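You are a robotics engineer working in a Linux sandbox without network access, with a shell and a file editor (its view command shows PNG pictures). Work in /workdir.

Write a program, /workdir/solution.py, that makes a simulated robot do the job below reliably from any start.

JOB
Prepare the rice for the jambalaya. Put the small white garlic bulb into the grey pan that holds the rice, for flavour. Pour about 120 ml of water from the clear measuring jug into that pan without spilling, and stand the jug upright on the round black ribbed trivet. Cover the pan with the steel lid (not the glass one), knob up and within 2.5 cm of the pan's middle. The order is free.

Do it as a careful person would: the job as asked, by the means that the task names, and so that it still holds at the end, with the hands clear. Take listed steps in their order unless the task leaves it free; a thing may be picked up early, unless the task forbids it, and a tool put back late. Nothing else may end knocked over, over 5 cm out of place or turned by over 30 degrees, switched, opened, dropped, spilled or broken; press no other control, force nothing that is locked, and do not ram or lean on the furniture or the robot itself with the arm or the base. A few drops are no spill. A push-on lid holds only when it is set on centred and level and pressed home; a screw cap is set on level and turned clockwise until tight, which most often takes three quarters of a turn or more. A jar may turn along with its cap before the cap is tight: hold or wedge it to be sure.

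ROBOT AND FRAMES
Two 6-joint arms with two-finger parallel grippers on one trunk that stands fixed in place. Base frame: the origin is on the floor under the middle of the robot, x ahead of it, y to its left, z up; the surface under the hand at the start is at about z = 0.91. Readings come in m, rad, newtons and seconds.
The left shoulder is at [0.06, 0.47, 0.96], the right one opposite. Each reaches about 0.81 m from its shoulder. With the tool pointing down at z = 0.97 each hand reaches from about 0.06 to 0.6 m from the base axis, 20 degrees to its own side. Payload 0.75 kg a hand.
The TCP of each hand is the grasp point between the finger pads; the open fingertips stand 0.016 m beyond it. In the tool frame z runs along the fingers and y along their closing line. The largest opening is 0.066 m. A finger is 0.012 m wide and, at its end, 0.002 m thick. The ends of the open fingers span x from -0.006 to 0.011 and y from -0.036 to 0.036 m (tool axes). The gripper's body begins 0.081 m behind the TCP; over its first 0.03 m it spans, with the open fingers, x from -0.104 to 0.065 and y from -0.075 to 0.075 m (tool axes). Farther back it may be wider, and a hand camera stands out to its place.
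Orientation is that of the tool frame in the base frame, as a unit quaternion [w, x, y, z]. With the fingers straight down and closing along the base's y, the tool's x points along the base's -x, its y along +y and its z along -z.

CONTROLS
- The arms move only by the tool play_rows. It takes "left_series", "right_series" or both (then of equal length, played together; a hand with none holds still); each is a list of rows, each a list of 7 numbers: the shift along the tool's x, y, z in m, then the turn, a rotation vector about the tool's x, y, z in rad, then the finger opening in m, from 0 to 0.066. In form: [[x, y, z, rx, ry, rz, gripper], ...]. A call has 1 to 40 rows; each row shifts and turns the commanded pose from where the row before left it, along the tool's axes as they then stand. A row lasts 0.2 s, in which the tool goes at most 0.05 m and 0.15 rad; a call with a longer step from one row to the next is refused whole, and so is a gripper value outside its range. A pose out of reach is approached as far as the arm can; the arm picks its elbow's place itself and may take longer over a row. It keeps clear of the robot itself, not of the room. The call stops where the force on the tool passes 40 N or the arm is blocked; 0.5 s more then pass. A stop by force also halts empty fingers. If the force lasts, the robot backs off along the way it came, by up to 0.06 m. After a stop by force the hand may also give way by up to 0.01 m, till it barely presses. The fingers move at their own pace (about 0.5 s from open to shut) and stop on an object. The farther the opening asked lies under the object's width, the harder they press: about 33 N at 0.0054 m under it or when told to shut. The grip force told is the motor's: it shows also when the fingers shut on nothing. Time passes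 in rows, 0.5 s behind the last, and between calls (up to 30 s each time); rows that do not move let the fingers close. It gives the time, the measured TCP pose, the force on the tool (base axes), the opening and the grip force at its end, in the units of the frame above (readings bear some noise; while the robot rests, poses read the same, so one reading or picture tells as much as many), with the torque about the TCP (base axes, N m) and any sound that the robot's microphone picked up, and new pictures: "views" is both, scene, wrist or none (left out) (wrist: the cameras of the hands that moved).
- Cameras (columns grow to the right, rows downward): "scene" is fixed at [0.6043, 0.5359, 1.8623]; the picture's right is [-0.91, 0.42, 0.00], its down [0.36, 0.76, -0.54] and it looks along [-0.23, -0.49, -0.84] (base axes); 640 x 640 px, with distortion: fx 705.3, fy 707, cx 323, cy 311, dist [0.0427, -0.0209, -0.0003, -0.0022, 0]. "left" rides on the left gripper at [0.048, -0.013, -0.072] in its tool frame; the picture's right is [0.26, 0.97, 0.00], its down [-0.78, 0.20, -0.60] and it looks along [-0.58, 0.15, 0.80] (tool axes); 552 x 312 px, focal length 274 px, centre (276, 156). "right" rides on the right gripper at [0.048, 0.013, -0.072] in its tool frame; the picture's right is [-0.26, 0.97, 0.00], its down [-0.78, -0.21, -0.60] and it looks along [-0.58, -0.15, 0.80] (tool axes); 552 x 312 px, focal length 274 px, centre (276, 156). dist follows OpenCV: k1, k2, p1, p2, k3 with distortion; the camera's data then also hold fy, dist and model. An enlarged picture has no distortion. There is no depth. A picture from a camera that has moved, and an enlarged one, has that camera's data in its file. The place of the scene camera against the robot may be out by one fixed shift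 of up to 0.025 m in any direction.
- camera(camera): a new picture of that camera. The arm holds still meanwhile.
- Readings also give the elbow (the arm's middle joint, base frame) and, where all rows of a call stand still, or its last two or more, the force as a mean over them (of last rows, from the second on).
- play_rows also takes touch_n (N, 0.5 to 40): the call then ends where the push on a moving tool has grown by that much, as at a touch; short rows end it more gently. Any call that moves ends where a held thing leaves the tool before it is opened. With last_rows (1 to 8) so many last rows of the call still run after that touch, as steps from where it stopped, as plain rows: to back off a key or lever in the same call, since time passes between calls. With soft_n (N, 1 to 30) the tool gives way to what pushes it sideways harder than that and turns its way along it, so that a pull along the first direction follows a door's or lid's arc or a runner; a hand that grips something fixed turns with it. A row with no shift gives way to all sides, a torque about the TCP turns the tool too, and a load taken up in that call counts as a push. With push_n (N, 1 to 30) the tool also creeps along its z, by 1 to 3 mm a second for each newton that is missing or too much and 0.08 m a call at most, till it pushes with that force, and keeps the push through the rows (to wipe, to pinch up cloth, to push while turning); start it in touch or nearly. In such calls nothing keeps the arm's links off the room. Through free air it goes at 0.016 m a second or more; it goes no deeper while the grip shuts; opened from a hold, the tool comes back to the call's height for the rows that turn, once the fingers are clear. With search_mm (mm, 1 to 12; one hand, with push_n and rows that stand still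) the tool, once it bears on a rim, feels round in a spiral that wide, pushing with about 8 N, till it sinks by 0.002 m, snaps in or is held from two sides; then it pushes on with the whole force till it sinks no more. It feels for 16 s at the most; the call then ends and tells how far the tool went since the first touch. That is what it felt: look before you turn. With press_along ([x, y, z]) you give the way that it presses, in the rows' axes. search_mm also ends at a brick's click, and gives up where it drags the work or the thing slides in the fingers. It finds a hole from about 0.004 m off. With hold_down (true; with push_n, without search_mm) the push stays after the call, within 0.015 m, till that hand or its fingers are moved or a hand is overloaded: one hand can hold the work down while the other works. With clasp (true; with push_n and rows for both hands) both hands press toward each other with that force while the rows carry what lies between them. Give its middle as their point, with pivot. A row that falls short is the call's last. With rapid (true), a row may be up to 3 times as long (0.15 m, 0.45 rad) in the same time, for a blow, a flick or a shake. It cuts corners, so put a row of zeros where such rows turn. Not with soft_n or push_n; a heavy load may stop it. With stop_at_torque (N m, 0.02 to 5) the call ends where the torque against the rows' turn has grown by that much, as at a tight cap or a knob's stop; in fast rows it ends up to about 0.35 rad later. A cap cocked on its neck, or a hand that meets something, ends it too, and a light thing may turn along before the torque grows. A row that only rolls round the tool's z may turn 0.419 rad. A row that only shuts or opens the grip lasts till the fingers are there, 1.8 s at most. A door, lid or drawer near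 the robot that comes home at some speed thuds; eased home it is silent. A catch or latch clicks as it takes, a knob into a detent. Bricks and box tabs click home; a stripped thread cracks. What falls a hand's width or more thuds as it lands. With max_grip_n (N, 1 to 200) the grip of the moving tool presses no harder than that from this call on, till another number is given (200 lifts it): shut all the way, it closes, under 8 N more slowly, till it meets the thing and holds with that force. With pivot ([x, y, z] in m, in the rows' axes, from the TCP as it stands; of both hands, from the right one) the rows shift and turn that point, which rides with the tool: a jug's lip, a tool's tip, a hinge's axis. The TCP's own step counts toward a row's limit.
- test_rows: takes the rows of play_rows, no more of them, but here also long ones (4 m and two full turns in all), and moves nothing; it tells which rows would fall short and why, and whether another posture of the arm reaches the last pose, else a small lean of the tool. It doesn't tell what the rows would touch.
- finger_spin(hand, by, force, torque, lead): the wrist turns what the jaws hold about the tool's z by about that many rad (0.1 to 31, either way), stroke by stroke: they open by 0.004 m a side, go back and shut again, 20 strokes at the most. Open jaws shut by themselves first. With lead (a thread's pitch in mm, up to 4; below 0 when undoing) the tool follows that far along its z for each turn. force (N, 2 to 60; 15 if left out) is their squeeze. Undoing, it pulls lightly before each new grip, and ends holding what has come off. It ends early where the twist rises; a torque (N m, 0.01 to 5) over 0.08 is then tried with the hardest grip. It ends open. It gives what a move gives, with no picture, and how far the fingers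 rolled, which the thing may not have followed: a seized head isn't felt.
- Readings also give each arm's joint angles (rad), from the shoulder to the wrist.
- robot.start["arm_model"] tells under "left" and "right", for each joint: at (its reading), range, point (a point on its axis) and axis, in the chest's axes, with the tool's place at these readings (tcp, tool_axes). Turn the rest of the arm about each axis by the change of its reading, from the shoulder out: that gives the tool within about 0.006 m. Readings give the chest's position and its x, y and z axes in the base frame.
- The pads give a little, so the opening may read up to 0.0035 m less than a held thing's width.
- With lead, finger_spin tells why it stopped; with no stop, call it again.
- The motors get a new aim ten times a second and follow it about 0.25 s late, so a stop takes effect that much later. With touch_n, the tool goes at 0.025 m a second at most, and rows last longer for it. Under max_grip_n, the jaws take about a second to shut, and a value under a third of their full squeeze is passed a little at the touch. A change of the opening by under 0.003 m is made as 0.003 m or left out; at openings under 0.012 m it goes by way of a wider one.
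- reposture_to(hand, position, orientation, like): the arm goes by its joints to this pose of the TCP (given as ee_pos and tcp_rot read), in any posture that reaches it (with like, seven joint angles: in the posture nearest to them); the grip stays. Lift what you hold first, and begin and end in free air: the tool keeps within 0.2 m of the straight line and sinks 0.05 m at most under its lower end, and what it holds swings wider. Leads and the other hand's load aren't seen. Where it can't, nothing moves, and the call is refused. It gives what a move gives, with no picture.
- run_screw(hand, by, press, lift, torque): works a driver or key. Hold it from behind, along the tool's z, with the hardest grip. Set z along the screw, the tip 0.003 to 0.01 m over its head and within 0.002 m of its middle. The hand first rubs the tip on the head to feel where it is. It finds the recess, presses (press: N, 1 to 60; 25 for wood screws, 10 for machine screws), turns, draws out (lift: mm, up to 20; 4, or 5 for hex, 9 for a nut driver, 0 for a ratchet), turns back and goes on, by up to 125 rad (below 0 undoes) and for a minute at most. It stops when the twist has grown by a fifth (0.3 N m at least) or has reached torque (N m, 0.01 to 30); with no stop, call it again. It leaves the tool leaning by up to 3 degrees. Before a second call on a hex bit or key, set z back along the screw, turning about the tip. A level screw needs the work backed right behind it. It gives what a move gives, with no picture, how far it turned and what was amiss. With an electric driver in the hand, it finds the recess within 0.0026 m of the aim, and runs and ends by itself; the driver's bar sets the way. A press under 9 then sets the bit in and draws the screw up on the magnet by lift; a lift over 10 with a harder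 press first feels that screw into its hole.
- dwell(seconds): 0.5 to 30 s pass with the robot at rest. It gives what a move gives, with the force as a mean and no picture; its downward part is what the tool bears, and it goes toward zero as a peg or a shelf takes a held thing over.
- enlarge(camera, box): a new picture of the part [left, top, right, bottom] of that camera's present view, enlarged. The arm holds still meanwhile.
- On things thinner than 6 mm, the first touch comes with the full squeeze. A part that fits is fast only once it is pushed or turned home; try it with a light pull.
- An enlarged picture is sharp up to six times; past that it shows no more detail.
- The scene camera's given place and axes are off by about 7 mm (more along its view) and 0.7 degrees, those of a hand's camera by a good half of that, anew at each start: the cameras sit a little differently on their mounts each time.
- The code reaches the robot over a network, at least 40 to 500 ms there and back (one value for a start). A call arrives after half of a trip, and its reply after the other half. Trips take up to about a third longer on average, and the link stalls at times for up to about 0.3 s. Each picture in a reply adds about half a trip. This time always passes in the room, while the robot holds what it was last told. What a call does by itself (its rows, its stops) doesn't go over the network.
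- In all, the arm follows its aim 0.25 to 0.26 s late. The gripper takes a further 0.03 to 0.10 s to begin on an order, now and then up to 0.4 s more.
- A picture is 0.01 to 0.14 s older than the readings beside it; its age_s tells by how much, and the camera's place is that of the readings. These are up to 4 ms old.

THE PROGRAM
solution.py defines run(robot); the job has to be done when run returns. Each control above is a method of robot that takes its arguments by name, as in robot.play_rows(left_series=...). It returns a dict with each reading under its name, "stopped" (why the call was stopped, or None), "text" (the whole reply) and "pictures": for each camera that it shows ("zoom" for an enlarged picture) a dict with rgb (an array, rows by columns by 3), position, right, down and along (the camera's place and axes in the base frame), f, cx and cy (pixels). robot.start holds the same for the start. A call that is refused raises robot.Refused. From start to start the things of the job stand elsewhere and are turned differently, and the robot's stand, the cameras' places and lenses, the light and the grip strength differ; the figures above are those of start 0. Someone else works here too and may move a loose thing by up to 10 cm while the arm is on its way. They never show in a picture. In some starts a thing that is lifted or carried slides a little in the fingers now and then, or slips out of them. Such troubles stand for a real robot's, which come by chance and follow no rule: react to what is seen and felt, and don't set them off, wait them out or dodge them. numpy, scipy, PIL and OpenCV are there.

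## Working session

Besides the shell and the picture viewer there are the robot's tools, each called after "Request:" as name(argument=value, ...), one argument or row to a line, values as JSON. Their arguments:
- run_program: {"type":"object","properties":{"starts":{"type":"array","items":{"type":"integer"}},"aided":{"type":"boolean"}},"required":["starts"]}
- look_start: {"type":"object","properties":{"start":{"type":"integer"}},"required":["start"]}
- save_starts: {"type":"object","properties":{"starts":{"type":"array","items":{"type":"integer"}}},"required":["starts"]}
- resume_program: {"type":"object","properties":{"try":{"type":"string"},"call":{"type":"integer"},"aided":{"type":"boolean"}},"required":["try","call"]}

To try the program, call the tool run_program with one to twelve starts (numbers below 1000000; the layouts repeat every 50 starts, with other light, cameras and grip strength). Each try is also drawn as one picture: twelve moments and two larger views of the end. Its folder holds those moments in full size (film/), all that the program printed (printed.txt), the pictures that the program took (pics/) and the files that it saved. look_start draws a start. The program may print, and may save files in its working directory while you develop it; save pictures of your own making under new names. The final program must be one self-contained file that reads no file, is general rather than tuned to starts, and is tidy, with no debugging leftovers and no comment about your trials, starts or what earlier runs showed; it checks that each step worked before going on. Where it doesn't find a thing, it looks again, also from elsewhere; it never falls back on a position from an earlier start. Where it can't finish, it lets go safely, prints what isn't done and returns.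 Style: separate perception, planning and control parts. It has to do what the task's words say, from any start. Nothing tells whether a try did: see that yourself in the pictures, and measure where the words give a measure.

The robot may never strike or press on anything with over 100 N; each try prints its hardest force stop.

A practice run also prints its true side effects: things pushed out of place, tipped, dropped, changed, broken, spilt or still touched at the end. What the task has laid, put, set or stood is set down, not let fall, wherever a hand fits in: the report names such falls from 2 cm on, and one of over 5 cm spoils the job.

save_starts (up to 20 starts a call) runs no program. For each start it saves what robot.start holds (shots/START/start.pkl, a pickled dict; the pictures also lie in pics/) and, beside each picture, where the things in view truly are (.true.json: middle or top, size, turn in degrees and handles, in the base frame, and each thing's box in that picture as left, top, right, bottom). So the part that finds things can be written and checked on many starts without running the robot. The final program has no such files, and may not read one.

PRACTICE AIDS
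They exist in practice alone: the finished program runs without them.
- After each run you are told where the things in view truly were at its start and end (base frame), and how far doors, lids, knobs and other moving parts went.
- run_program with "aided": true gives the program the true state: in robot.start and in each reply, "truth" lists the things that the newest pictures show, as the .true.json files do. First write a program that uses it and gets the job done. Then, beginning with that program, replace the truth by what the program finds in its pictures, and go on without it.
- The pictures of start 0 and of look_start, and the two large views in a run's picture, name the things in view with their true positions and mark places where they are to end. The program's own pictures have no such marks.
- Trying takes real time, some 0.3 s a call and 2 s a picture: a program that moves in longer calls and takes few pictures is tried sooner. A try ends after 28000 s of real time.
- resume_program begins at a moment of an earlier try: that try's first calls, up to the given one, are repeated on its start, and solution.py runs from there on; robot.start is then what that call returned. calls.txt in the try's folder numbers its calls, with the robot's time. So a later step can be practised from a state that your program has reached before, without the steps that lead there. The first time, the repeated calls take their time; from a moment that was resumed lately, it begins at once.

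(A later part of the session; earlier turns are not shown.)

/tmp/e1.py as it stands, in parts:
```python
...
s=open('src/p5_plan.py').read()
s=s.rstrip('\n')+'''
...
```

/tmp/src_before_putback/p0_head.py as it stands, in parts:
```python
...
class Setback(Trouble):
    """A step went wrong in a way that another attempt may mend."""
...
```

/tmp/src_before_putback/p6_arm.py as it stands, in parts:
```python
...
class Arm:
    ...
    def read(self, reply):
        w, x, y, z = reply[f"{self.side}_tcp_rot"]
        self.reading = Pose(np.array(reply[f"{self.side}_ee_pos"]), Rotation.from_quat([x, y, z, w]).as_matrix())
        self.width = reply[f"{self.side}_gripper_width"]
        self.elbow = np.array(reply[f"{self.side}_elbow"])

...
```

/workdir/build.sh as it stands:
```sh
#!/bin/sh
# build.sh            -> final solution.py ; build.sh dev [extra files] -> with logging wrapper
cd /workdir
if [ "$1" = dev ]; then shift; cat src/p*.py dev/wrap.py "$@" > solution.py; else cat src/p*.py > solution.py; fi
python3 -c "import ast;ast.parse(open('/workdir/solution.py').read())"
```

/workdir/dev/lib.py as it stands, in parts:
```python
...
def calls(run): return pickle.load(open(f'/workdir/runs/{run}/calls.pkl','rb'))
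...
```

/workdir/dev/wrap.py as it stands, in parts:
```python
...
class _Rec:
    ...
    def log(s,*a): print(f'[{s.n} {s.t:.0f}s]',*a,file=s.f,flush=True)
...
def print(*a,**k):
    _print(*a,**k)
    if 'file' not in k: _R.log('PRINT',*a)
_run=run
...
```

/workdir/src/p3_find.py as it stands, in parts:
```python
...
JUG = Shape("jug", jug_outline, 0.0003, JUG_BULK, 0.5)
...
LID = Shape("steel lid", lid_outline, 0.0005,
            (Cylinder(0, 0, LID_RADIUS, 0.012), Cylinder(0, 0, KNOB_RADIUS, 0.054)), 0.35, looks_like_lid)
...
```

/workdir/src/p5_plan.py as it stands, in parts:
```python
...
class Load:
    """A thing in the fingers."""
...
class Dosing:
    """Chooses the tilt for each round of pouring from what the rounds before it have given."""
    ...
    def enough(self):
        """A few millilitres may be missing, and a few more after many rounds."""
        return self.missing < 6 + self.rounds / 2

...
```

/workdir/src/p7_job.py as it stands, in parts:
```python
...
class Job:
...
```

```bash
cd /workdir && cat dev/fits.py | head -40; for r in 024 025 026 027 028; do echo == $r; grep -B4 -A3 "grip steel" runs/${r}_start131/log.txt | cut -c1-170 | head -30; done
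```

```text
# fits.py cols scale run:n,n,n ...
exec(open('/workdir/dev/lib.py').read())
ims=[]
for a in sys.argv[3:]:
    run,ns=a.split(':'); C=calls(run)
    for f in C[2]:
        if (ns.isalpha() and (ns==f['who'] or ns.upper()==f['shape'])) or str(f['n']) in ns.split(','): ims.append(showfit(C,f,float(sys.argv[2])))
mont(ims,int(sys.argv[1]))
== 024
[30 67s] settle left left [0, 0, -1] 0.5deg q2 [-32, 2] offset [3, -11, -1] twist [ 0.5  1.3 -0.4]
[31 70s] settle left left [0, -1, 0] 0.2deg q2 [-32, 4] offset [3, -11, -1] twist [ 0.5  1.3 -0.4]
[32 70s] home_in steel lid sup 0.78/0.70/0.64 shift [-1, 1, 0] turn [ 0.  -1.3  0. ] tilt 1.3 
[32 70s] settle left left [-1, 0, 0] 1.4deg q2 [-32, 4] offset [4, -12, -2] twist [ 0.6  2.6 -0.4]
[33 72s] grip steel lid rim=False width 0.0331 truth [0.695, 0.232, 0.937]
[35 75s] confirm pan sup 0.91/0.69/1.00 shift [0, 0, 0] turn [0. 0. 0.] tilt 0.0 true [-1, -18, 0] t0
[35 75s] plan the place for the steel lid 0.41 [ 0.4942 -0.079   1.0935] heading -49 lean 55
[38 97s] settle left left [0, 0, 5] 0.5deg q2 [-41, 1] offset [4, -12, -2] twist [ 0.6  2.6 -0.4]
== 025
[29 66s] settle left left [1, 2, 1] 0.5deg q2 [-40, -2] offset [2, -12, -1] twist [ 0.5  1.2 -0.4]
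[30 68s] settle left left [0, 1, -1] 0.5deg q2 [-40, 1] offset [2, -12, -1] twist [ 0.5  1.2 -0.4]
[31 68s] home_in steel lid sup 0.77/0.70/0.64 shift [-1, 0, 0] turn [ 0.  -1.3 -0. ] tilt 1.3 
[31 68s] settle left left [-1, 2, -1] 1.2deg q2 [-40, 1] offset [4, -12, -2] twist [ 0.6  2.5 -0.4]
[32 71s] grip steel lid rim=False width 0.0333 truth [0.696, 0.231, 0.937]
[34 74s] confirm pan sup 0.92/0.69/1.00 shift [0, 0, 0] turn [0. 0. 0.] tilt 0.0 true [-1, -18, 0] t0
[34 74s] plan the place for the steel lid 3.93 [ 0.4997 -0.1062  1.1005] heading -49 lean 55
[38 109s] settle left left [-2, -1, 4] 1.0deg q2 [-45, 0] offset [4, -12, -2] twist [ 0.6  2.5 -0.4]
== 026
[28 73s] settle left left [0, 0, 0] 0.5deg q2 [-33, 1] offset [2, -12, -1] twist [ 0.6  1.2 -0.3]
[29 76s] settle left left [-1, 1, 2] 0.3deg q2 [-33, -3] offset [2, -12, -1] twist [ 0.6  1.2 -0.3]
[30 76s] home_in steel lid sup 0.78/0.66/0.65 shift [-1, 1, 1] turn [ 0.3 -1.6 -0. ] tilt 1.6 
[30 76s] settle left left [-2, 2, 2] 1.9deg q2 [-33, -3] offset [4, -12, -2] twist [ 0.7  2.8 -0.6]
[31 78s] grip steel lid rim=False width 0.0326 truth [0.695, 0.231, 0.937]
[33 81s] confirm pan sup 0.92/0.69/1.00 shift [0, 0, 0] turn [0. 0. 0.] tilt 0.0 true [-1, -18, 0] t0
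[33 81s] plan the place for the steel lid inf [0.7013 0.2161 0.9802] heading -1 lean 53
[33 81s] PRINT Trying again, because there is no clear way to the place for the steel lid.
== 027
[28 72s] settle left left [-1, 0, -1] 0.3deg q2 [-34, 3] offset [2, -11, -1] twist [ 0.5  1.2 -0.3]
[29 75s] settle left left [-1, 0, 2] 0.2deg q2 [-34, 0] offset [2, -11, -1] twist [ 0.5  1.2 -0.3]
[30 75s] home_in steel lid sup 0.75/0.64/0.65 shift [-1, 1, 1] turn [ 0.2 -1.5  0. ] tilt 1.5 
[30 75s] settle left left [-2, 1, 1] 1.7deg q2 [-34, 0] offset [4, -12, -2] twist [ 0.7  2.7 -0.5]
[31 77s] grip steel lid rim=False width 0.0323 truth [0.695, 0.232, 0.937]
[32 80s] play_rows ['stopped in row 8 (left hand): the held thing left the tool; the commanded pose is now the measured one']
[34 84s] PRINT Trying again, because the steel lid slipped out of the fingers.
[35 84s] confirm steel lid sup 0.89/0.84/0.87 shift [-3, 0, 1] turn [-0.3 -0.3 -0. ] tilt 0.4 true [0, -17, 1] t0
--
[49 122s] settle left left [-1, 2, -3] 0.5deg q2 [-24, 17] offset [2, -14, 1] twist [ 1.   0.7 -1. ]
[50 124s] settle left left [-1, 0, 2] 0.2deg q2 [-24, 15] offset [2, -14, 1] twist [ 1.   0.7 -1. ]
[51 124s] home_in steel lid sup 0.81/0.72/0.64 shift [-1, 0, 1] turn [-0.8 -1.  -0. ] tilt 1.3 
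[51 124s] settle left left [-2, 2, 1] 1.3deg q2 [-24, 15] offset [3, -14, 0] twist [ 1.   2.  -1.1]
[52 127s] grip steel lid rim=False width 0.0325 truth [0.692, 0.232, 0.937]
[54 130s] confirm pan sup 0.92/0.69/1.00 shift [0, 0, 0] turn [0. 0. 0.] tilt 0.0 true [-1, -18, 0] t0
[54 130s] PRINT Traceback (most recent call last):
  File "solution.py", line 2394, in run
== 028
[29 73s] settle left left [-1, 1, 0] 0.1deg q2 [-43, 0] offset [3, -11, -1] twist [ 0.6  1.4 -0.4]
[30 75s] settle left left [0, 1, -1] 0.3deg q2 [-43, 1] offset [3, -11, -1] twist [ 0.6  1.4 -0.4]
[31 75s] home_in steel lid sup 0.76/0.70/0.64 shift [-1, 0, 0] turn [ 0.1 -1.1 -0. ] tilt 1.1 
[31 75s] settle left left [-1, 2, -2] 1.0deg q2 [-43, 1] offset [4, -12, -2] twist [ 0.6  2.5 -0.4]
[32 78s] grip steel lid rim=False width 0.0333 truth [0.695, 0.231, 0.937]
[36 87s] sink left [-3, 2, -18] truth [0.693, 0.231, 0.938]
[38 90s] release width 0.0658 tool [0.7038 0.2136 0.9733]
[40 94s] PRINT Trying again, because the steel lid slides in the fingers.
--
[51 126s] settle left left [0, 1, 1] 0.3deg q2 [-38, 3] offset [3, -11, -1] twist [ 0.5  1.3 -0.3]
[52 128s] settle left left [0, 0, 0] 0.1deg q2 [-38, 3] offset [3, -11, -1] twist [ 0.5  1.3 -0.3]
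[53 128s] home_in steel lid sup 0.78/0.69/0.64 shift [-1, 1, 0] turn [ 0.1 -1.3  0. ] tilt 1.3 
[53 128s] settle left left [-1, 0, 0] 1.5deg q2 [-38, 3] offset [4, -12, -2] twist [ 0.7  2.6 -0.4]
[54 130s] grip steel lid rim=False width 0.0331 truth [0.693, 0.231, 0.937]
[56 133s] confirm pan sup 0.92/0.69/1.00 shift [0, 0, 1] turn [0. 0. 0.] tilt 0.0 true [-1, -18, 1] t0
[56 133s] plan x inf [0.7006 0.2142 0.9923] heading -1 lean 54
[56 133s] PRINT Trying again, because there is no clear way to x.
--
[73 187s] settle left left [0, 0, 1] 0.2deg q2 [-26, 11] offset [3, -12, -1] twist [ 0.4  1.2 -0.4]
[74 189s] settle left left [0, -2, 2] 0.2deg q2 [-26, 10] offset [3, -12, -1] twist [ 0.4  1.2 -0.4]
[75 189s] home_in steel lid sup 0.78/0.65/0.64 shift [-1, 1, 0] turn [ 0.2 -1.7  0.1] tilt 1.7 
[75 189s] settle left left [-2, -1, 1] 1.7deg q2 [-26, 10] offset [4, -12, -2] twist [ 0.6  2.9 -0.6]
[76 192s] grip steel lid rim=False width 0.0328 truth [0.7, 0.232, 0.937]
[78 194s] confirm pan sup 0.92/0.69/1.00 shift [0, 0, 0] turn [0. 0. 0.] tilt 0.0 true [-1, -18, 0] t0
[78 194s] plan the pan 0.41 [ 0.4952 -0.0785  1.0917] heading -48 lean 54
[81 215s] settle left left [-1, 0, 2] 1.1deg q2 [-34, 8] offset [4, -12, -2] twist [ 0.6  2.9 -0.6]
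```

```bash
cd /workdir && cat > dev/lidgrip.py <<'EOF'
import sys,pickle,glob,numpy as np
for d in sys.argv[1:]:
  for run in sorted(glob.glob(f'runs/{d}*')):
    try: S,C,F=pickle.load(open(run+'/calls.pkl','rb'))
    except Exception: continue
    import re
    ns=[int(m) for m in re.findall(r'\[(\d+) \d+s\] grip steel',open(run+'/log.txt').read())]
    for n in ns:
        o=f'{run[5:]:14s}'
        k=0
        for c in C:
            if c[0]>=n and c[1]=='play_rows' and 'left_series' in c[2] and k<4:
                r=c[3]; k+=1
                o+=f" | w{r['left_gripper_width']*1000:.1f} F{r['left_grip_force']:.0f} z{r['left_ee_pos'][2]*1000:.0f}"
            if c[0]>n and k and k<4:
                t=[t for t in c[3].get('truth',[]) if t['name']=='steel lid' and 'centre' in t]
                if t and c[1]!='play_rows': o+=f" [lid z{t[0]['centre'][2]*1000:.0f} t{t[0]['tilt']}]"
        print(o)
EOF
python3 dev/lidgrip.py 021 023 024 025 026 027 028
```

```text
021_start103   | w33.5 F33 z959 | w33.5 F33 z998 [lid z975 t0] | w33.5 F33 z1098 | w33.5 F33 z1098
021_start120   | w33.2 F33 z956 | w33.2 F33 z997 [lid z979 t0] | w32.8 F31 z1084 | w32.8 F32 z1085
021_start122   | w32.8 F33 z952 | w32.8 F33 z986 [lid z971 t1] | w32.8 F33 z1077 | w32.8 F33 z1094
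021_start123   | w33.5 F33 z956 | w33.5 F33 z991 [lid z972 t1] | w33.5 F33 z1108 | w33.5 F33 z1093
021_start124   | w33.3 F32 z962 | w33.3 F32 z1002 [lid z978 t1] | w33.3 F32 z1084 | w33.3 F32 z1093
021_start125   | w33.3 F28 z955 | w33.3 F28 z998 [lid z980 t1] | w33.3 F28 z1100 | w33.3 F28 z1086
021_start128   | w32.8 F33 z956 | w32.8 F33 z992 [lid z974 t0] | w32.8 F33 z1087 [lid z1069 t1] | w32.8 F33 z1090
021_start129   | w33.3 F25 z949 | w33.3 F25 z986 [lid z974 t1] | w32.2 F25 z1081 [lid z1061 t5] | w32.2 F25 z1092
021_start131   | w33.3 F28 z957 | w33.3 F28 z992 [lid z972 t0] | w33.3 F28 z1109 | w33.3 F29 z1090
021_start132   | w33.3 F33 z957 | w33.3 F33 z992 [lid z973 t1] | w33.3 F32 z1096 [lid z1078 t1] | w33.3 F34 z1090
021_start133   | w33.3 F33 z952 | w33.3 F33 z990 [lid z976 t0] | w33.3 F33 z1086 [lid z1072 t5] | w33.3 F33 z1088
021_start134   | w33.3 F32 z962 | w33.3 F32 z999 [lid z974 t1] | w33.3 F32 z1090 | w33.3 F32 z1092
023_start135   | w33.3 F25 z952 | w33.3 F25 z986 [lid z971 t0] | w33.3 F25 z1098 | w33.3 F26 z1086
023_start136   | w33.3 F33 z955 | w33.3 F32 z990 [lid z973 t0] | w33.3 F33 z1094 | w33.3 F33 z1086
023_start137   | w33.7 F22 z958 | w33.3 F21 z996 [lid z975 t4] | w33.3 F22 z1088 [lid z1067 t3] | w33.3 F22 z1090
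023_start138   | w33.3 F33 z957 | w33.3 F32 z995 [lid z975 t0] | w33.3 F33 z1089 [lid z1070 t0] | w33.3 F33 z1081
023_start139   | w33.5 F27 z952 | w33.5 F26 z987 [lid z973 t0] | w33.5 F27 z1093 | w33.5 F27 z1086
023_start140   | w33.1 F33 z953 | w33.1 F33 z992 [lid z976 t0] | w33.1 F34 z1085 [lid z1069 t2] | w33.1 F33 z1085
023_start141   | w33.3 F24 z957 | w33.3 F24 z999 [lid z980 t0] | w33.3 F24 z1103 | w33.3 F24 z1089
023_start142   | w33.1 F29 z960 | w33.1 F29 z998 [lid z975 t0] | w32.5 F28 z1090 [lid z1069 t3] | w32.5 F27 z1091
023_start143   | w33.3 F24 z958 | w35.2 F24 z993 [lid z962 t9] | w34.8 F24 z1090 [lid z1061 t8] | w34.8 F24 z1098
023_start145   | w33.1 F33 z952 | w33.1 F33 z990 [lid z975 t0] | w33.1 F33 z1082 [lid z1067 t1] | w33.1 F33 z1080
023_start146   | w33.6 F20 z950 | w33.6 F20 z989 [lid z977 t0] | w33.6 F20 z1096 | w33.6 F20 z1077
023_start147   | w33.3 F32 z952 | w33.3 F33 z988 [lid z975 t0] | w33.3 F33 z1080 | w33.3 F33 z1082
024_start112   | w32.4 F33 z956 | w32.4 F33 z991 [lid z975 t0] | w32.4 F33 z1106 | w31.1 F33 z1105
024_start126   | w33.2 F34 z951 | w33.2 F34 z986 [lid z973 t0] | w32.6 F33 z1089 | w32.6 F33 z1083
024_start127   | w32.8 F22 z950 | w32.8 F22 z982 [lid z970 t1] | w32.8 F22 z1085 | w32.8 F22 z1082
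024_start131   | w33.1 F28 z957 | w33.1 F28 z989 [lid z969 t1] | w33.1 F28 z1122 | w31.4 F28 z1098
024_start134   | w33.3 F32 z961 | w33.3 F32 z999 [lid z975 t0] | w33.3 F32 z1094 | w33.3 F32 z1092
024_start137   | w33.7 F22 z959 | w33.7 F22 z989 [lid z968 t1] | w33.3 F21 z1091 | w33.3 F22 z1096
024_start138   | w33.6 F33 z955 | w33.6 F33 z981 [lid z964 t1] | w33.6 F33 z1090 [lid z1072 t1] | w33.6 F33 z1087
024_start145   | w33.1 F33 z953 | w33.1 F33 z982 [lid z966 t1] | w33.1 F33 z1087 [lid z1072 t0] | w33.3 F33 z1082
025_start131   | w33.3 F28 z958 | w33.3 F28 z995 [lid z974 t0] | w33.3 F28 z1121 | w33.3 F28 z1110
025_start134   | w33.0 F32 z958 | w33.0 F32 z999 [lid z978 t0] | w33.0 F32 z1095 | w33.0 F32 z1093
025_start134   | w33.3 F32 z1063 | w33.3 F32 z1077 [lid z1056 t1] | w33.3 F32 z1104 [lid z1083 t1] | w33.3 F32 z1089
025_start137   | w33.7 F22 z959 | w33.7 F22 z992 [lid z970 t1] | w33.3 F21 z1097 [lid z1076 t2] | w33.3 F22 z1097
025_start137   | w33.7 F21 z1063 | w33.7 F22 z1084 [lid z1062 t1] | w33.7 F22 z1099 [lid z1078 t1] | w33.7 F22 z1091
025_start145   | w32.8 F33 z951 | w32.8 F33 z983 [lid z969 t1] | w32.8 F33 z1092 [lid z1079 t0] | w32.8 F33 z1085
025_start145   | w32.8 F33 z1055 | w32.8 F32 z1072 [lid z1058 t2] | w32.8 F32 z1087 [lid z1073 t2] | w32.8 F33 z1091
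026_start112   | w32.8 F33 z960 | w32.8 F33 z993 [lid z971 t0] | w31.0 F33 z1123 | w30.4 F33 z1103
026_start112   | w33.1 F33 z1054 | w33.2 F33 z1071 [lid z1059 t0] [lid z1059 t0] [lid z1059 t0] [lid z1060 t0] [lid z1062 t0] [lid z1063 t0] [lid z1064 t0] [lid z1065 t0] [lid z1066 t0] [lid z1067 t0] [lid z1067 t1] [lid z1069 t1] [lid z1073 t1] [lid z1075 t1] [lid z1076 t1] [lid z1076 t1] [lid z1077 t1] [lid z1077 t1] [lid z1077 t1] [lid z1077 t1] [lid z1078 t1] [lid z1078 t1] [lid z1078 t1] [lid z1078 t1] [lid z1079 t2] [lid z1080 t2] [lid z1081 t2] [lid z1082 t2] [lid z1082 t2] [lid z1082 t2] [lid z1082 t2] [lid z1082 t2] [lid z1083 t2] [lid z1083 t2] [lid z1083 t2] [lid z1083 t2] [lid z1083 t2] [lid z1083 t2] [lid z1083 t2] [lid z1084 t2] | w33.1 F33 z1094 | w33.1 F33 z1092
026_start117   | w33.2 F27 z969 | w33.2 F28 z1008 [lid z977 t1] | w33.2 F27 z1118 | w33.2 F27 z1097
026_start117   | w32.8 F26 z1057 | w32.8 F27 z1068 [lid z1053 t1] | w32.8 F27 z1094 [lid z1084 t3] | w32.8 F27 z1082
026_start127   | w32.8 F22 z945 | w32.8 F22 z983 [lid z975 t0] [lid z976 t0] | w32.8 F22 z1080 | w32.8 F21 z1072
026_start131   | w32.6 F28 z954 | w32.6 F28 z982 [lid z965 t1] [lid z965 t1] | w32.2 F26 z1111 | w29.8 F27 z1106
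027_start112   | w32.6 F33 z960 | w32.5 F34 z987 [lid z966 t1]
027_start117   | w32.8 F27 z966 | w32.8 F27 z1000 [lid z973 t0]
027_start127   | w33.1 F22 z951 | w33.1 F22 z986 [lid z973 t0]
027_start131   | w32.3 F27 z954 | w0.0 F22 z988 | w65.9 F0 z988 | w65.9 F0 z1024
027_start131   | w32.5 F28 z953 | w32.5 F28 z989 [lid z973 t0]
028_start112   | w32.6 F34 z958 | w32.5 F33 z984 [lid z964 t1] | w32.5 F34 z1102 | w32.5 F33 z1094
028_start117   | w33.0 F27 z967 | w33.0 F28 z1004 [lid z976 t1] | w32.8 F27 z1120 | w32.8 F27 z1097
028_start117   | w32.6 F27 z1054 | w32.6 F27 z1071 [lid z1059 t2] | w32.6 F27 z1088 [lid z1070 t0] | w32.6 F27 z1094
028_start127   | w32.8 F22 z948 | w33.1 F22 z973 [lid z963 t1] [lid z963 t1] | w33.1 F22 z1080 | w33.1 F22 z1074
028_start131   | w33.3 F28 z958 | w29.9 F28 z997 | w29.9 F28 z974 | w29.8 F28 z973
028_start131   | w33.1 F28 z956 | w33.0 F28 z994 [lid z975 t0] [lid z976 t0] | w0.0 F21 z1071 | w65.9 F0 z1168
028_start131   | w32.8 F28 z955 | w32.8 F28 z988 [lid z971 t1] | w32.2 F28 z1105 | w32.2 F28 z1101
```

```bash
cd /workdir
cat > dev/setb.py <<'EOF'
def _MAIN(robot):
    left={'g':2,'t':2,'l':2,'short':1}
    def fail(k):
        if left[k]>0:
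            left[k]-=1; raise Setback('TEST '+k)
    a=Job.go_over_pan
    def go(self,arm): r=a(self,arm); fail('g'); return r
    Job.go_over_pan=go
    variant=int(robot.start['pictures']['scene']['position'][0]*1e4)%2
    print('variant',variant)
    b=Job.tip
    def tip(self,h,t):
        if variant and self.dosing.rounds>=1: fail('t')
        return b(self,h,t)
    Job.tip=tip
    e=Dosing.enough.fget
    Dosing.enough=property(lambda s:e(s) or (not variant and left['short']>0 and s.missing<95))
    c=Job.check_seated
    def chk(self,shape,*r):
        c(self,shape,*r)
        if shape is JUG: left['short']=0
    Job.check_seated=chk
    d=Job.hold_at
    def hold(self,arm,f):
        r=d(self,arm,f)
        if arm.load.shape is LID: fail('l')
        return r
    Job.hold_at=hold
    _run(robot)
EOF
./build.sh dev dev/setb.py
```

```text
(no output)
```

Request:
run_program(
  starts=[148,149,150,151],
  aided=true,
)

```text
start 148: the program ran to its end; ended at 790 s after 299 calls; force stops 0; side effects: none; picture: runs/029_start148/film.png
truly, at the start (base frame, m): garlic bulb middle [0.405, 0.313, 0.936], turned -141.0 degrees; rice pan middle [0.546, 0.05, 0.962], turned 179.0 degrees; measuring jug middle [0.375, -0.268, 0.982], turned -3.0 degrees; trivet top [0.59, -0.19, 0.928], turned 90.0 degrees; steel lid middle [0.618, 0.382, 0.937], turned -168.0 degrees; rice pan rim top [0.546, 0.05, 1.014], turned 179.0 degrees; lid middle [0.41, -0.55, 1.004], turned 90.0 degrees; lid middle [0.44, -0.48, 1.004], turned 90.0 degrees; paprika jar middle [0.41, -0.55, 0.96], turned 90.0 degrees; oregano jar middle [0.44, -0.48, 0.96], turned 90.0 degrees; salt shaker middle [0.43, -0.62, 0.954], turned 90.0 degrees; pepper mill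 middle [0.38, -0.7, 1.0], turned 90.0 degrees; hot sauce bottle middle [0.4, -0.8, 1.001], turned 90.0 degrees; glass lid middle [0.665, -0.57, 0.949], turned 115.0 degrees
truly, at the end (base frame, m): rice pan middle [0.543, 0.049, 0.962], turned -180.0 degrees; measuring jug middle [0.592, -0.205, 1.0], turned -95.0 degrees; trivet top [0.59, -0.19, 0.928], turned 90.0 degrees; steel lid middle [0.543, 0.048, 1.035], turned 121.0 degrees; rice pan rim top [0.543, 0.049, 1.014], turned -180.0 degrees; lid middle [0.41, -0.55, 1.004], turned 90.0 degrees; lid middle [0.44, -0.48, 1.004], turned 90.0 degrees; pepper mill middle [0.38, -0.7, 1.0], turned 90.0 degrees; paprika jar middle [0.41, -0.55, 0.96], turned 90.0 degrees; lid middle [0.4, -0.8, 1.087], turned 90.0 degrees; salt shaker middle [0.43, -0.62, 0.954], turned 90.0 degrees; oregano jar middle [0.44, -0.48, 0.96], turned 90.0 degrees; hot sauce bottle middle [0.4, -0.8, 1.001], turned 90.0 degrees
truly, parts that move: heat dial turns from 0 (shut) to 180 (open) degrees: 0 at the start, 0 to 0 on the way, 0 at the end; kitchen timer's dial turns from 0 (shut) to 355 (open) degrees: 0 at the start, 0 to 0 on the way, 0 at the end
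variant 1
Trying again, because TEST g.
Trying again, because TEST g.
Trying again, because TEST t.
Trying again, because TEST t.
Water poured into the pan: 111 ml
Trying again, because the steel lid slipped out of the fingers.
Trying again, because TEST l.
Trying again, because TEST l.
Done.

start 149: the program ran to its end; ended at 677 s after 248 calls; force stops 0; side effects: garlic was dropped, not set down; garlic bulb was let fall 12 cm into its place; picture: runs/029_start149/film.png
truly, at the start (base frame, m): garlic bulb middle [0.409, 0.204, 0.936], turned 154.0 degrees; rice pan middle [0.531, 0.012, 0.962], turned 160.0 degrees; measuring jug middle [0.405, -0.285, 0.982], turned -61.0 degrees; trivet top [0.64, -0.24, 0.928], turned 90.0 degrees; steel lid middle [0.609, 0.315, 0.937], turned 12.0 degrees; rice pan rim top [0.531, 0.012, 1.014], turned 160.0 degrees; lid middle [0.49, -0.53, 1.004], turned 90.0 degrees; lid middle [0.46, -0.6, 1.004], turned 90.0 degrees; oregano jar middle [0.49, -0.53, 0.96], turned 90.0 degrees; paprika jar middle [0.46, -0.6, 0.96], turned 90.0 degrees; salt shaker middle [0.48, -0.67, 0.954], turned 90.0 degrees; pepper mill middle [0.43, -0.75, 1.0], turned 90.0 degrees; lid middle [0.45, -0.85, 1.087], turned 90.0 degrees; hot sauce bottle middle [0.45, -0.85, 1.001], turned 90.0 degrees
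truly, at the end (base frame, m): rice pan middle [0.531, 0.013, 0.962], turned 162.0 degrees; measuring jug middle [0.635, -0.252, 1.0], turned -119.0 degrees; trivet top [0.64, -0.24, 0.928], turned 90.0 degrees; steel lid middle [0.532, 0.015, 1.039], turned -26.0 degrees; rice pan rim top [0.531, 0.013, 1.014], turned 162.0 degrees; lid middle [0.46, -0.6, 1.004], turned 90.0 degrees; pepper mill middle [0.43, -0.75, 1.0], turned 90.0 degrees; lid middle [0.49, -0.53, 1.004], turned 90.0 degrees; paprika jar middle [0.46, -0.6, 0.96], turned 90.0 degrees; lid middle [0.45, -0.85, 1.087], turned 90.0 degrees; salt shaker middle [0.48, -0.67, 0.954], turned 90.0 degrees; oregano jar middle [0.49, -0.53, 0.96], turned 90.0 degrees; hot sauce bottle middle [0.45, -0.85, 1.001], turned 90.0 degrees
truly, parts that move: heat dial turns from 0 (shut) to 180 (open) degrees: 0 at the start, 0 to 0 on the way, 0 at the end; kitchen timer's dial turns from 0 (shut) to 355 (open) degrees: 0 at the start, 0 to 0 on the way, 0 at the end
variant 1
Trying again, because TEST g.
Trying again, because TEST g.
Trying again, because the garlic slipped out of the fingers.
Trying again, because TEST t.
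Trying again, because TEST t.
Water poured into the pan: 127 ml
Trying again, because TEST l.
Trying again, because TEST l.
Done.

start 150: the program ran to its end; ended at 1047 s after 389 calls; force stops 2, the hardest at 40 N; side effects: none; picture: runs/029_start150/film.png
truly, at the start (base frame, m): garlic bulb middle [0.419, 0.234, 0.936], turned 19.0 degrees; rice pan middle [0.514, -0.023, 0.962], turned 19.0 degrees; measuring jug middle [0.374, -0.356, 0.982], turned -111.0 degrees; trivet top [0.573, -0.296, 0.928], turned -92.0 degrees; steel lid middle [0.601, 0.253, 0.937], turned -112.0 degrees; rice pan rim top [0.514, -0.023, 1.014], turned 19.0 degrees; lid middle [0.44, -0.58, 1.004], turned 90.0 degrees; lid middle [0.41, -0.65, 1.004], turned 90.0 degrees; oregano jar middle [0.44, -0.58, 0.96], turned 90.0 degrees; paprika jar middle [0.41, -0.65, 0.96], turned 90.0 degrees; salt shaker middle [0.43, -0.72, 0.954], turned 90.0 degrees; pepper mill middle [0.38, -0.8, 1.0], turned 90.0 degrees; trivet middle [0.573, -0.296, 0.919], turned -92.0 degrees; onion middle [0.4, 0.84, 0.949], turned 90.0 degrees
truly, at the end (base frame, m): rice pan middle [0.512, -0.019, 0.962], turned 17.0 degrees; measuring jug middle [0.574, -0.302, 1.0], turned -119.0 degrees; trivet top [0.58, -0.292, 0.928], turned -94.0 degrees; steel lid middle [0.511, -0.018, 1.035], turned -137.0 degrees; rice pan rim top [0.512, -0.019, 1.014], turned 17.0 degrees; lid middle [0.41, -0.65, 1.004], turned 90.0 degrees; lid middle [0.44, -0.58, 1.004], turned 90.0 degrees; paprika jar middle [0.41, -0.65, 0.96], turned 90.0 degrees; oregano jar middle [0.44, -0.58, 0.96], turned 90.0 degrees; pepper mill middle [0.38, -0.8, 1.0], turned 90.0 degrees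; salt shaker middle [0.43, -0.72, 0.954], turned 90.0 degrees; lid middle [0.4, -0.9, 1.087], turned 90.0 degrees; hot sauce bottle middle [0.4, -0.9, 1.001], turned 90.0 degrees
truly, parts that move: heat dial turns from 0 (shut) to 180 (open) degrees: 0 at the start, 0 to 0 on the way, 0 at the end; kitchen timer's dial turns from 0 (shut) to 355 (open) degrees: 0 at the start, 0 to 0 on the way, 0 at the end
variant 0
Trying again, because TEST g.
Trying again, because TEST g.
Trying again, because the jug is not where it was.
Trying again, because the jug is not where it was.
Trying again, because the jug is not where it was.
Trying again, because the jug is not where it was.
Water poured into the pan: 28 ml
Trying again, because too little water is in the pan.
Water poured into the pan: 120 ml
Trying again, because TEST l.
Trying again, because TEST l.
Done.

start 151: the program ran to its end; ended at 922 s after 402 calls; force stops 0; side effects: none; picture: runs/029_start151/film.png
truly, at the start (base frame, m): garlic bulb middle [0.379, 0.274, 0.936], turned 12.0 degrees; rice pan middle [0.468, 0.018, 0.962], turned 9.0 degrees; measuring jug middle [0.368, -0.292, 0.982], turned -178.0 degrees; trivet top [0.59, -0.29, 0.928], turned 90.0 degrees; steel lid middle [0.588, 0.247, 0.937], turned -7.0 degrees; rice pan rim top [0.468, 0.018, 1.014], turned 9.0 degrees; lid middle [0.44, -0.58, 1.004], turned 90.0 degrees; oregano jar middle [0.44, -0.58, 0.96], turned 90.0 degrees; paprika jar middle [0.41, -0.65, 0.96], turned 90.0 degrees; salt shaker middle [0.43, -0.72, 0.954], turned 90.0 degrees; pepper mill middle [0.38, -0.8, 1.0], turned 90.0 degrees; trivet middle [0.59, -0.29, 0.919], turned 90.0 degrees; onion middle [0.4, 0.84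, 0.949], turned 90.0 degrees
truly, at the end (base frame, m): rice pan middle [0.466, 0.029, 0.962], turned 7.0 degrees; measuring jug middle [0.59, -0.277, 1.0], turned 96.0 degrees; steel lid middle [0.455, 0.04, 1.041], turned -33.0 degrees; rice pan rim top [0.466, 0.029, 1.014], turned 7.0 degrees; lid middle [0.41, -0.65, 1.004], turned 90.0 degrees; lid middle [0.44, -0.58, 1.004], turned 90.0 degrees; paprika jar middle [0.41, -0.65, 0.96], turned 90.0 degrees; oregano jar middle [0.44, -0.58, 0.96], turned 90.0 degrees; pepper mill middle [0.38, -0.8, 1.0], turned 90.0 degrees; salt shaker middle [0.43, -0.72, 0.954], turned 90.0 degrees; onion middle [0.4, 0.84, 0.949], turned 90.0 degrees; hot sauce bottle middle [0.4, -0.9, 1.001], turned 90.0 degrees
truly, parts that move: heat dial turns from 0 (shut) to 180 (open) degrees: 0 at the start, 0 to 0 on the way, 0 at the end; kitchen timer's dial turns from 0 (shut) to 355 (open) degrees: 0 at the start, 0 to 0 on the way, 0 at the end
variant 1
Trying again, because TEST g.
Trying again, because TEST g.
Trying again, because TEST t.
Trying again, because TEST t.
Water poured into the pan: 122 ml
Trying again, because TEST l.
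Trying again, because TEST l.
Trying again, because the steel lid is not where it was set down.
Trying again, because the steel lid is nowhere to be seen.
Trying again, because the steel lid is nowhere to be seen.
Stopping, because the steel lid is nowhere to be seen. Not done: cover the pan.
```

```bash
cd /workdir; cut -c1-210 runs/029_start150/log.txt | awk '/garlic shows/{f=1} f' | head -90
```

```text
[95 284s] garlic shows True
[98 298s] confirm pan sup 0.91/0.72/1.00 shift [1, 0, 0] turn [0. 0. 0.] tilt 0.0 true [16, -2, 0] t0
[99 298s] confirm jug sup 0.83/0.72/1.00 shift [-3, -2, -2] turn [-0.4 -1.1 -0.5] tilt 1.1 true [12, -8, -2] t0 y-1
[99 298s] water 353.8 keeps at 58.07
[101 304s] register sup 0.72/0.55 tcp [4, -9, -2] turn [-4.2 -0.9 -0. ]
[101 304s] plan the jug 2.02 [ 0.3359 -0.366   1.0367] heading -77 lean 6
[102 324s] settle right left [-1, -3, 0] 0.8deg q2 [-35, 15] offset [16, -14, 2] twist [ 4.2  0.7 -0.5]
[103 324s] drift jug sup 0.85/0.68/1.00 shift [-1, 1, 0] turn [-0.7 -0.3 -0.1] tilt 0.8 true [13, -6, 0] t0 y-1
[104 324s] fingers in tool [3, 2, 1] turn [-4.8 -5.5 -1.9]
[105 327s] settle right left [0, -1, 1] 0.5deg q2 [-35, 5] offset [17, -11, 1] twist [-0.6 -4.6 -2.6]
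[106 327s] drift jug sup 0.80/0.66/0.96 shift [0, 2, 1] turn [-0.8 -0.2 -0.2] tilt 0.8 true [13, -5, 1] t0 y-1
[107 327s] fingers in tool [0, 0, 0] turn [ 0.  -0.  -0.5]
[107 327s] settle right left [-1, -1, 1] 0.7deg q2 [-35, 5] offset [17, -11, 0] twist [-0.6 -4.7 -3. ]
[108 330s] settle right left [1, 0, 1] 0.1deg q2 [-33, 5] offset [17, -11, 0] twist [-0.6 -4.7 -3. ]
[109 332s] settle right left [0, 1, 0] 0.3deg q2 [-33, 9] offset [17, -11, 0] twist [-0.6 -4.7 -3. ]
[110 332s] drift jug sup 0.81/0.66/0.93 shift [-1, 1, 0] turn [-0.7 -0.3 -0.2] tilt 0.8 true [13, -5, 1] t0 y-1
[111 333s] grip jug rim=True width 0.0031 truth [0.373, -0.356, 0.983]
[113 336s] locate_held_jug jug sup 0.79/0.68/0.95 shift [1, 3, 6] turn [-0.6 -1.5 -0.8] tilt 1.4 true [13, -4, 6] t1 y-1
[113 336s] plan turn the jug 0.38 [ 0.3349 -0.3381  1.0766] heading -104 lean 6
[114 350s] settle right left [0, 0, -2] 0.3deg q2 [-45, -5] offset [16, -7, 5] twist [-0.6 -4.7 -3. ]
[115 350s] locate_held_jug jug sup 0.84/0.65/0.90 shift [4, -2, 0] turn [ 0.3 -3.8  0.7] tilt 3.9 true [18, -6, 9] t4 y0
[116 354s] settle right left [1, 0, -1] 0.3deg q2 [-45, 1] offset [16, -10, 1] twist [-0.6 -4.7 -3. ]
[120 362s] sink left [-2, -2, 0] truth [0.371, -0.351, 0.983]
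[122 364s] release width 0.0362 tool [ 0.3372 -0.3386  1.0359]
[125 372s] confirm jug sup 0.84/0.72/1.00 shift [2, 0, -2] turn [-0.6 -0.8  0.1] tilt 1.0 true [13, -8, -2] t0 y0
[125 372s] water 353.0 keeps at 58.10
[127 378s] register sup 0.69/0.57 tcp [2, -8, 0] turn [-5.7 -1.   1. ]
[127 378s] plan the jug 0.58 [ 0.3279 -0.4169  1.0067] heading -38 lean 69
[128 386s] settle right left [0, -1, 1] 0.3deg q2 [-36, 4] offset [14, -13, 4] twist [ 5.5  1.1 -1.6]
[129 386s] drift jug sup 0.85/0.72/1.00 shift [-2, -1, -1] turn [-0.5 -0.9  0. ] tilt 1.0 true [13, -8, -1] t0 y0
[130 386s] fingers in tool [-1, 2, 1] turn [-5.4 -5.4 -0.3]
[131 389s] settle right left [1, -1, -2] 0.4deg q2 [-36, 13] offset [16, -13, 3] twist [ 0.1 -4.2 -2.1]
[132 389s] drift jug sup 0.83/0.69/1.00 shift [-1, 0, -1] turn [-0.5 -0.6 -0.1] tilt 0.8 true [13, -7, -1] t0 y0
[133 389s] fingers in tool [4, -6, -15] turn [-5.3 -1.2 -3.5]
[134 392s] settle right left [1, 0, 1] 0.3deg q2 [-36, 15] offset [0, -7, 5] twist [-5.2 -5.3 -5.8]
[135 394s] settle right left [-1, 1, 0] 0.3deg q2 [-36, 18] offset [0, -7, 5] twist [-5.2 -5.3 -5.8]
[136 396s] settle right left [0, -1, 0] 0.3deg q2 [-36, 8] offset [0, -7, 5] twist [-5.2 -5.3 -5.8]
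[137 396s] drift jug sup 0.24/0.18/1.00 REJECTED shift [1, 0, -2] turn [ 0.1 -0.4  0.1] tilt 0.4 true [-10, -3, -2] t0 y-14
[139 401s] PRINT Trying again, because the jug is not where it was.
[140 401s] confirm jug sup 0.84/0.71/1.00 shift [22, -4, -2] turn [-0.6 -1.  14.5] tilt 1.1 true [13, -8, -2] t0 y1
[140 401s] water 353.0 keeps at 58.10
[142 406s] register sup 0.72/0.53 tcp [3, -8, -1] turn [-5.1 -0.7  0.5]
[142 406s] plan the jug 0.90 [ 0.3714 -0.4353  1.0067] heading -28 lean 69
[143 414s] settle right left [-1, 0, 0] 0.5deg q2 [-35, 3] offset [15, -13, 3] twist [ 5.   1.1 -1. ]
[144 414s] drift jug sup 0.82/0.68/1.00 shift [-1, 0, -1] turn [-0.6 -0.2 -0.2] tilt 0.6 true [12, -8, -1] t0 y0
[145 414s] fingers in tool [-1, -1, 1] turn [-3.5 -5.7 -2.1]
[146 418s] settle right left [-1, 2, 0] 0.5deg q2 [-35, 1] offset [16, -15, 3] twist [ 1.4 -4.5 -3.3]
[147 418s] drift jug sup 0.86/0.71/1.00 shift [-1, 0, -1] turn [-0.6 -0.2 -0.2] tilt 0.6 true [12, -8, -1] t0 y0
[148 418s] fingers in tool [4, 5, -5] turn [-4.3  0.5 -0.3]
[149 421s] settle right left [1, 1, 1] 0.4deg q2 [-35, 10] offset [12, -7, 2] twist [-3.  -3.8 -3.8]
[150 423s] settle right left [0, 1, 0] 0.3deg q2 [-35, 12] offset [12, -7, 2] twist [-3.  -3.8 -3.8]
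[151 425s] settle right left [1, 0, 2] 0.6deg q2 [-35, 3] offset [12, -7, 2] twist [-3.  -3.8 -3.8]
[152 425s] drift jug sup 0.27/0.19/1.00 REJECTED shift [1, 1, 0] turn [-0.  -0.4  0.5] tilt 0.4 true [3, -9, 0] t0 y-9
[154 429s] PRINT Trying again, because the jug is not where it was.
[155 429s] confirm jug sup 0.81/0.70/1.00 shift [9, 0, -3] turn [-0.5 -1.1  9.5] tilt 1.2 true [12, -9, -3] t0 y0
[155 429s] water 353.0 keeps at 58.10
[157 435s] register sup 0.70/0.53 tcp [3, -6, -2] turn [-6.2 -0.9  1.2]
[157 435s] plan the jug 1.52 [ 0.3979 -0.4399  1.0059] heading -19 lean 63
[158 441s] settle right left [0, 0, -1] 0.5deg q2 [-32, 10] offset [15, -11, 1] twist [ 6.   1.2 -1.9]
[159 441s] drift jug sup 0.83/0.69/1.00 shift [-2, 0, -1] turn [-0.6 -0.2 -0.3] tilt 0.7 true [12, -8, -1] t0 y-0
[160 441s] fingers in tool [-1, -2, 0] turn [-2.2 -4.2 -2.5]
[162 446s] settle right left [-1, -2, 1] 0.6deg q2 [-32, 4] offset [15, -14, 2] twist [ 3.7 -2.8 -4.6]
[163 446s] drift jug sup 0.85/0.71/1.00 shift [-1, 0, 0] turn [-0.6 -0.2 -0.3] tilt 0.7 true [13, -7, 0] t0 y-0
[164 446s] fingers in tool [3, 4, -3] turn [-4.5 -1.  -1. ]
[165 449s] settle right left [0, -1, 0] 0.3deg q2 [-32, 4] offset [13, -8, 1] twist [-0.8 -3.6 -5.7]
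[167 453s] settle right left [-1, -1, 0] 0.1deg q2 [-32, 1] offset [13, -8, 1] twist [-0.8 -3.6 -5.7]
[168 455s] settle right left [0, 1, -2] 0.2deg q2 [-32, 8] offset [13, -8, 1] twist [-0.8 -3.6 -5.7]
[169 455s] drift jug sup 0.32/0.23/1.00 REJECTED shift [3, 3, 0] turn [-0.3 -0.2 -0.3] tilt 0.4 true [6, -8, 0] t0 y-6
[171 459s] PRINT Trying again, because the jug is not where it was.
[172 459s] confirm jug sup 0.80/0.69/1.00 shift [9, 4, -1] turn [-0.7 -0.2  5.2] tilt 0.8 true [12, -7, -1] t0 y-1
[172 459s] water 353.0 keeps at 58.10
[174 466s] register sup 0.69/0.53 tcp [2, -7, -2] turn [-5.  -0.6  0.3]
[174 466s] plan the jug 1.64 [ 0.4164 -0.4387  1.0059] heading -14 lean 63
[175 473s] settle right left [0, -2, -1] 0.6deg q2 [-29, 9] offset [14, -12, 2] twist [ 4.8  1.1 -0.8]
[176 473s] drift jug sup 0.82/0.68/1.00 shift [-1, -1, -2] turn [-0.6 -0.1  0.1] tilt 0.6 true [12, -8, -2] t0 y-1
[177 473s] fingers in tool [-1, 0, 1] turn [-0.6 -3.  -3.9]
[178 476s] settle right left [0, 1, -1] 0.3deg q2 [-29, 12] offset [15, -12, 1] twist [ 4.2 -1.7 -4.8]
[179 476s] drift jug sup 0.82/0.70/1.00 shift [-1, 1, 0] turn [-0.7 -0.2  0. ] tilt 0.7 true [13, -7, 0] t0 y-1
[180 476s] fingers in tool [3, 5, -3] turn [-4.4 -1.1 -1.6]
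[181 479s] settle right left [1, 1, 2] 0.5deg q2 [-29, 11] offset [13, -6, 0] twist [-0.3 -2.6 -6.5]
[183 482s] settle right left [1, 0, 1] 0.3deg q2 [-26, 6] offset [13, -6, 0] twist [-0.3 -2.6 -6.5]
[184 484s] settle right left [0, 1, -1] 0.4deg q2 [-26, 9] offset [13, -6, 0] twist [-0.3 -2.6 -6.5]
[185 484s] drift jug sup 0.39/0.25/1.00 REJECTED shift [0, -2, -6] turn [-0.9  1.7  0.1] tilt 1.9 true [2, -13, -6] t0 y-7
[187 488s] PRINT Trying again, because the jug is not where it was.
[188 488s] confirm jug sup 0.79/0.69/1.00 shift [7, 3, -1] turn [-0.8 -0.3  5. ] tilt 0.8 true [12, -8, -1] t0 y-1
[188 488s] water 353.0 keeps at 58.10
[190 494s] register sup 0.66/0.52 tcp [1, -6, 0] turn [-4.4 -0.2 -0.6]
[190 494s] plan the jug 2.36 [ 0.4332 -0.437   1.0067] heading -9 lean 69
[191 500s] settle right left [-1, 0, -1] 0.8deg q2 [-24, 13] offset [13, -11, 3] twist [4.3 1.3 0.2]
[192 500s] drift jug sup 0.80/0.69/1.00 shift [-1, 0, -1] turn [-0.7 -0.3  0. ] tilt 0.8 true [12, -7, -1] t0 y-1
```

```bash
cd /workdir && cut -c1-210 runs/029_start151/log.txt | awk '/TEST l/{f++} f>=2' | grep -v "confirm steel lid.*REJ.*t[0-9]$xx" | head -70
```

```text
[235 566s] PRINT Trying again, because TEST l.
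[235 566s] plan a place for the steel lid on the counter 0.08 [0.5556 0.2319 1.0016] heading -57 lean 53
[239 577s] settle left left [-1, 5, -1] 3.8deg q2 [-25, 15] offset [-30, -16, 3] twist [-0.8  0.7 -0.5]
[240 577s] sight_held steel lid sup 0.90/0.87/0.81 shift [-5, 2, 0] turn [ 0.1  0.2 -0.5] tilt 3.1 true [-32, -10, 10] t3
[244 586s] settle left left [1, 4, -4] 4.1deg q2 [-25, 15] offset [-35, -14, 3] twist [-0.8  0.7 -0.5]
[247 591s] sink left [-3, 6, -4] truth [0.589, 0.246, 0.937]
[249 594s] release width 0.066 tool [0.5591 0.2329 0.9627]
[252 602s] confirm steel lid sup 0.89/0.83/1.00 shift [4, -6, 4] turn [ 0.4 -0.   0. ] tilt 0.4 true [-34, -10, 4] t0
[254 607s] register sup 0.86/0.48 tcp [-2, 3, 0] turn [ 0.1  0.1 -0.2]
[254 607s] plan the steel lid 0.53 [0.5574 0.2371 0.9549] heading -43 lean 50
[258 618s] settle left left [2, 6, 0] 4.0deg q2 [-16, 24] offset [-35, -8, 0] twist [-0.7  0.3 -0.7]
[259 618s] home_in steel lid sup 0.80/0.78/0.58 shift [0, -2, 0] turn [-0.4  0.   0. ] tilt 0.4 
[263 627s] settle left left [-2, 7, -7] 4.2deg q2 [-25, 15] offset [-35, -7, 0] twist [-0.9  0.6 -0.5]
[264 627s] home_in steel lid sup 0.77/0.75/0.61 shift [-1, 0, 0] turn [-0.  0.  0.] tilt 0.0 
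[267 632s] settle left left [-2, 8, -10] 4.7deg q2 [-25, 15] offset [-34, -6, -1] twist [-0.9  0.6 -0.5]
[271 640s] settle left left [-2, 7, -7] 4.4deg q2 [-26, 11] offset [-34, -6, -1] twist [-0.9  0.6 -0.5]
[275 647s] settle left left [-2, 8, -7] 4.1deg q2 [-27, 12] offset [-34, -6, -1] twist [-0.9  0.6 -0.5]
[276 647s] home_in steel lid sup 0.76/0.71/0.57 shift [0, 0, 0] turn [-0.1 -0.1 -0. ] tilt 0.1 
[279 654s] settle left left [-2, 7, -8] 4.1deg q2 [-26, 11] offset [-34, -6, 0] twist [-0.9  0.7 -0.5]
[280 655s] grip steel lid rim=False width 0.0335 truth [0.587, 0.244, 0.937]
[282 658s] confirm pan sup 0.91/0.72/1.00 shift [0, -1, 0] turn [-0.  0. -0.] tilt 0.0 true [-33, -8, 0] t0
[282 658s] plan the pan 0.07 [0.4375 0.0092 1.1012] heading -54 lean 53
[286 668s] settle left left [2, -6, 5] 1.9deg q2 [-22, 30] offset [-34, -6, 0] twist [-0.9  0.7 -0.5]
[287 668s] sight_held steel lid sup 0.90/0.83/0.82 shift [5, -10, 4] turn [ 0.2 -0.6 -0.4] tilt 2.4 true [-29, -13, 9] t3
[291 676s] settle left left [1, -6, 5] 2.0deg q2 [-6, 30] offset [-29, -16, 3] twist [-0.9  0.7 -0.5]
[292 676s] drift pan sup 0.94/0.81/0.55 shift [1, -1, 1] turn [ 0.1 -0.1 -0. ] tilt 0.1 true [-32, -9, 1] t0
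[295 682s] sink left [10, -9, -11] truth [0.453, 0.042, 1.041]
[296 682s] drift pan sup 0.97/0.89/0.48 shift [-1, 2, -2] turn [-0.1 -0.3  0. ] tilt 0.3 true [-33, -7, -2] t0
[297 682s] sight_held steel lid sup 0.90/0.85/0.85 shift [-11, 10, 9] turn [ 0.2 -0.1  0.1] tilt 0.3 true [-31, -12, 3] t0
[299 685s] release width 0.066 tool [0.4233 0.0282 1.068 ]
[302 693s] PRINT Trying again, because the steel lid is not where it was set down.
[336 769s] PRINT Trying again, because the steel lid is nowhere to be seen.
[369 845s] PRINT Trying again, because the steel lid is nowhere to be seen.
[402 922s] PRINT Stopping, because the steel lid is nowhere to be seen. Not done: cover the pan.
```

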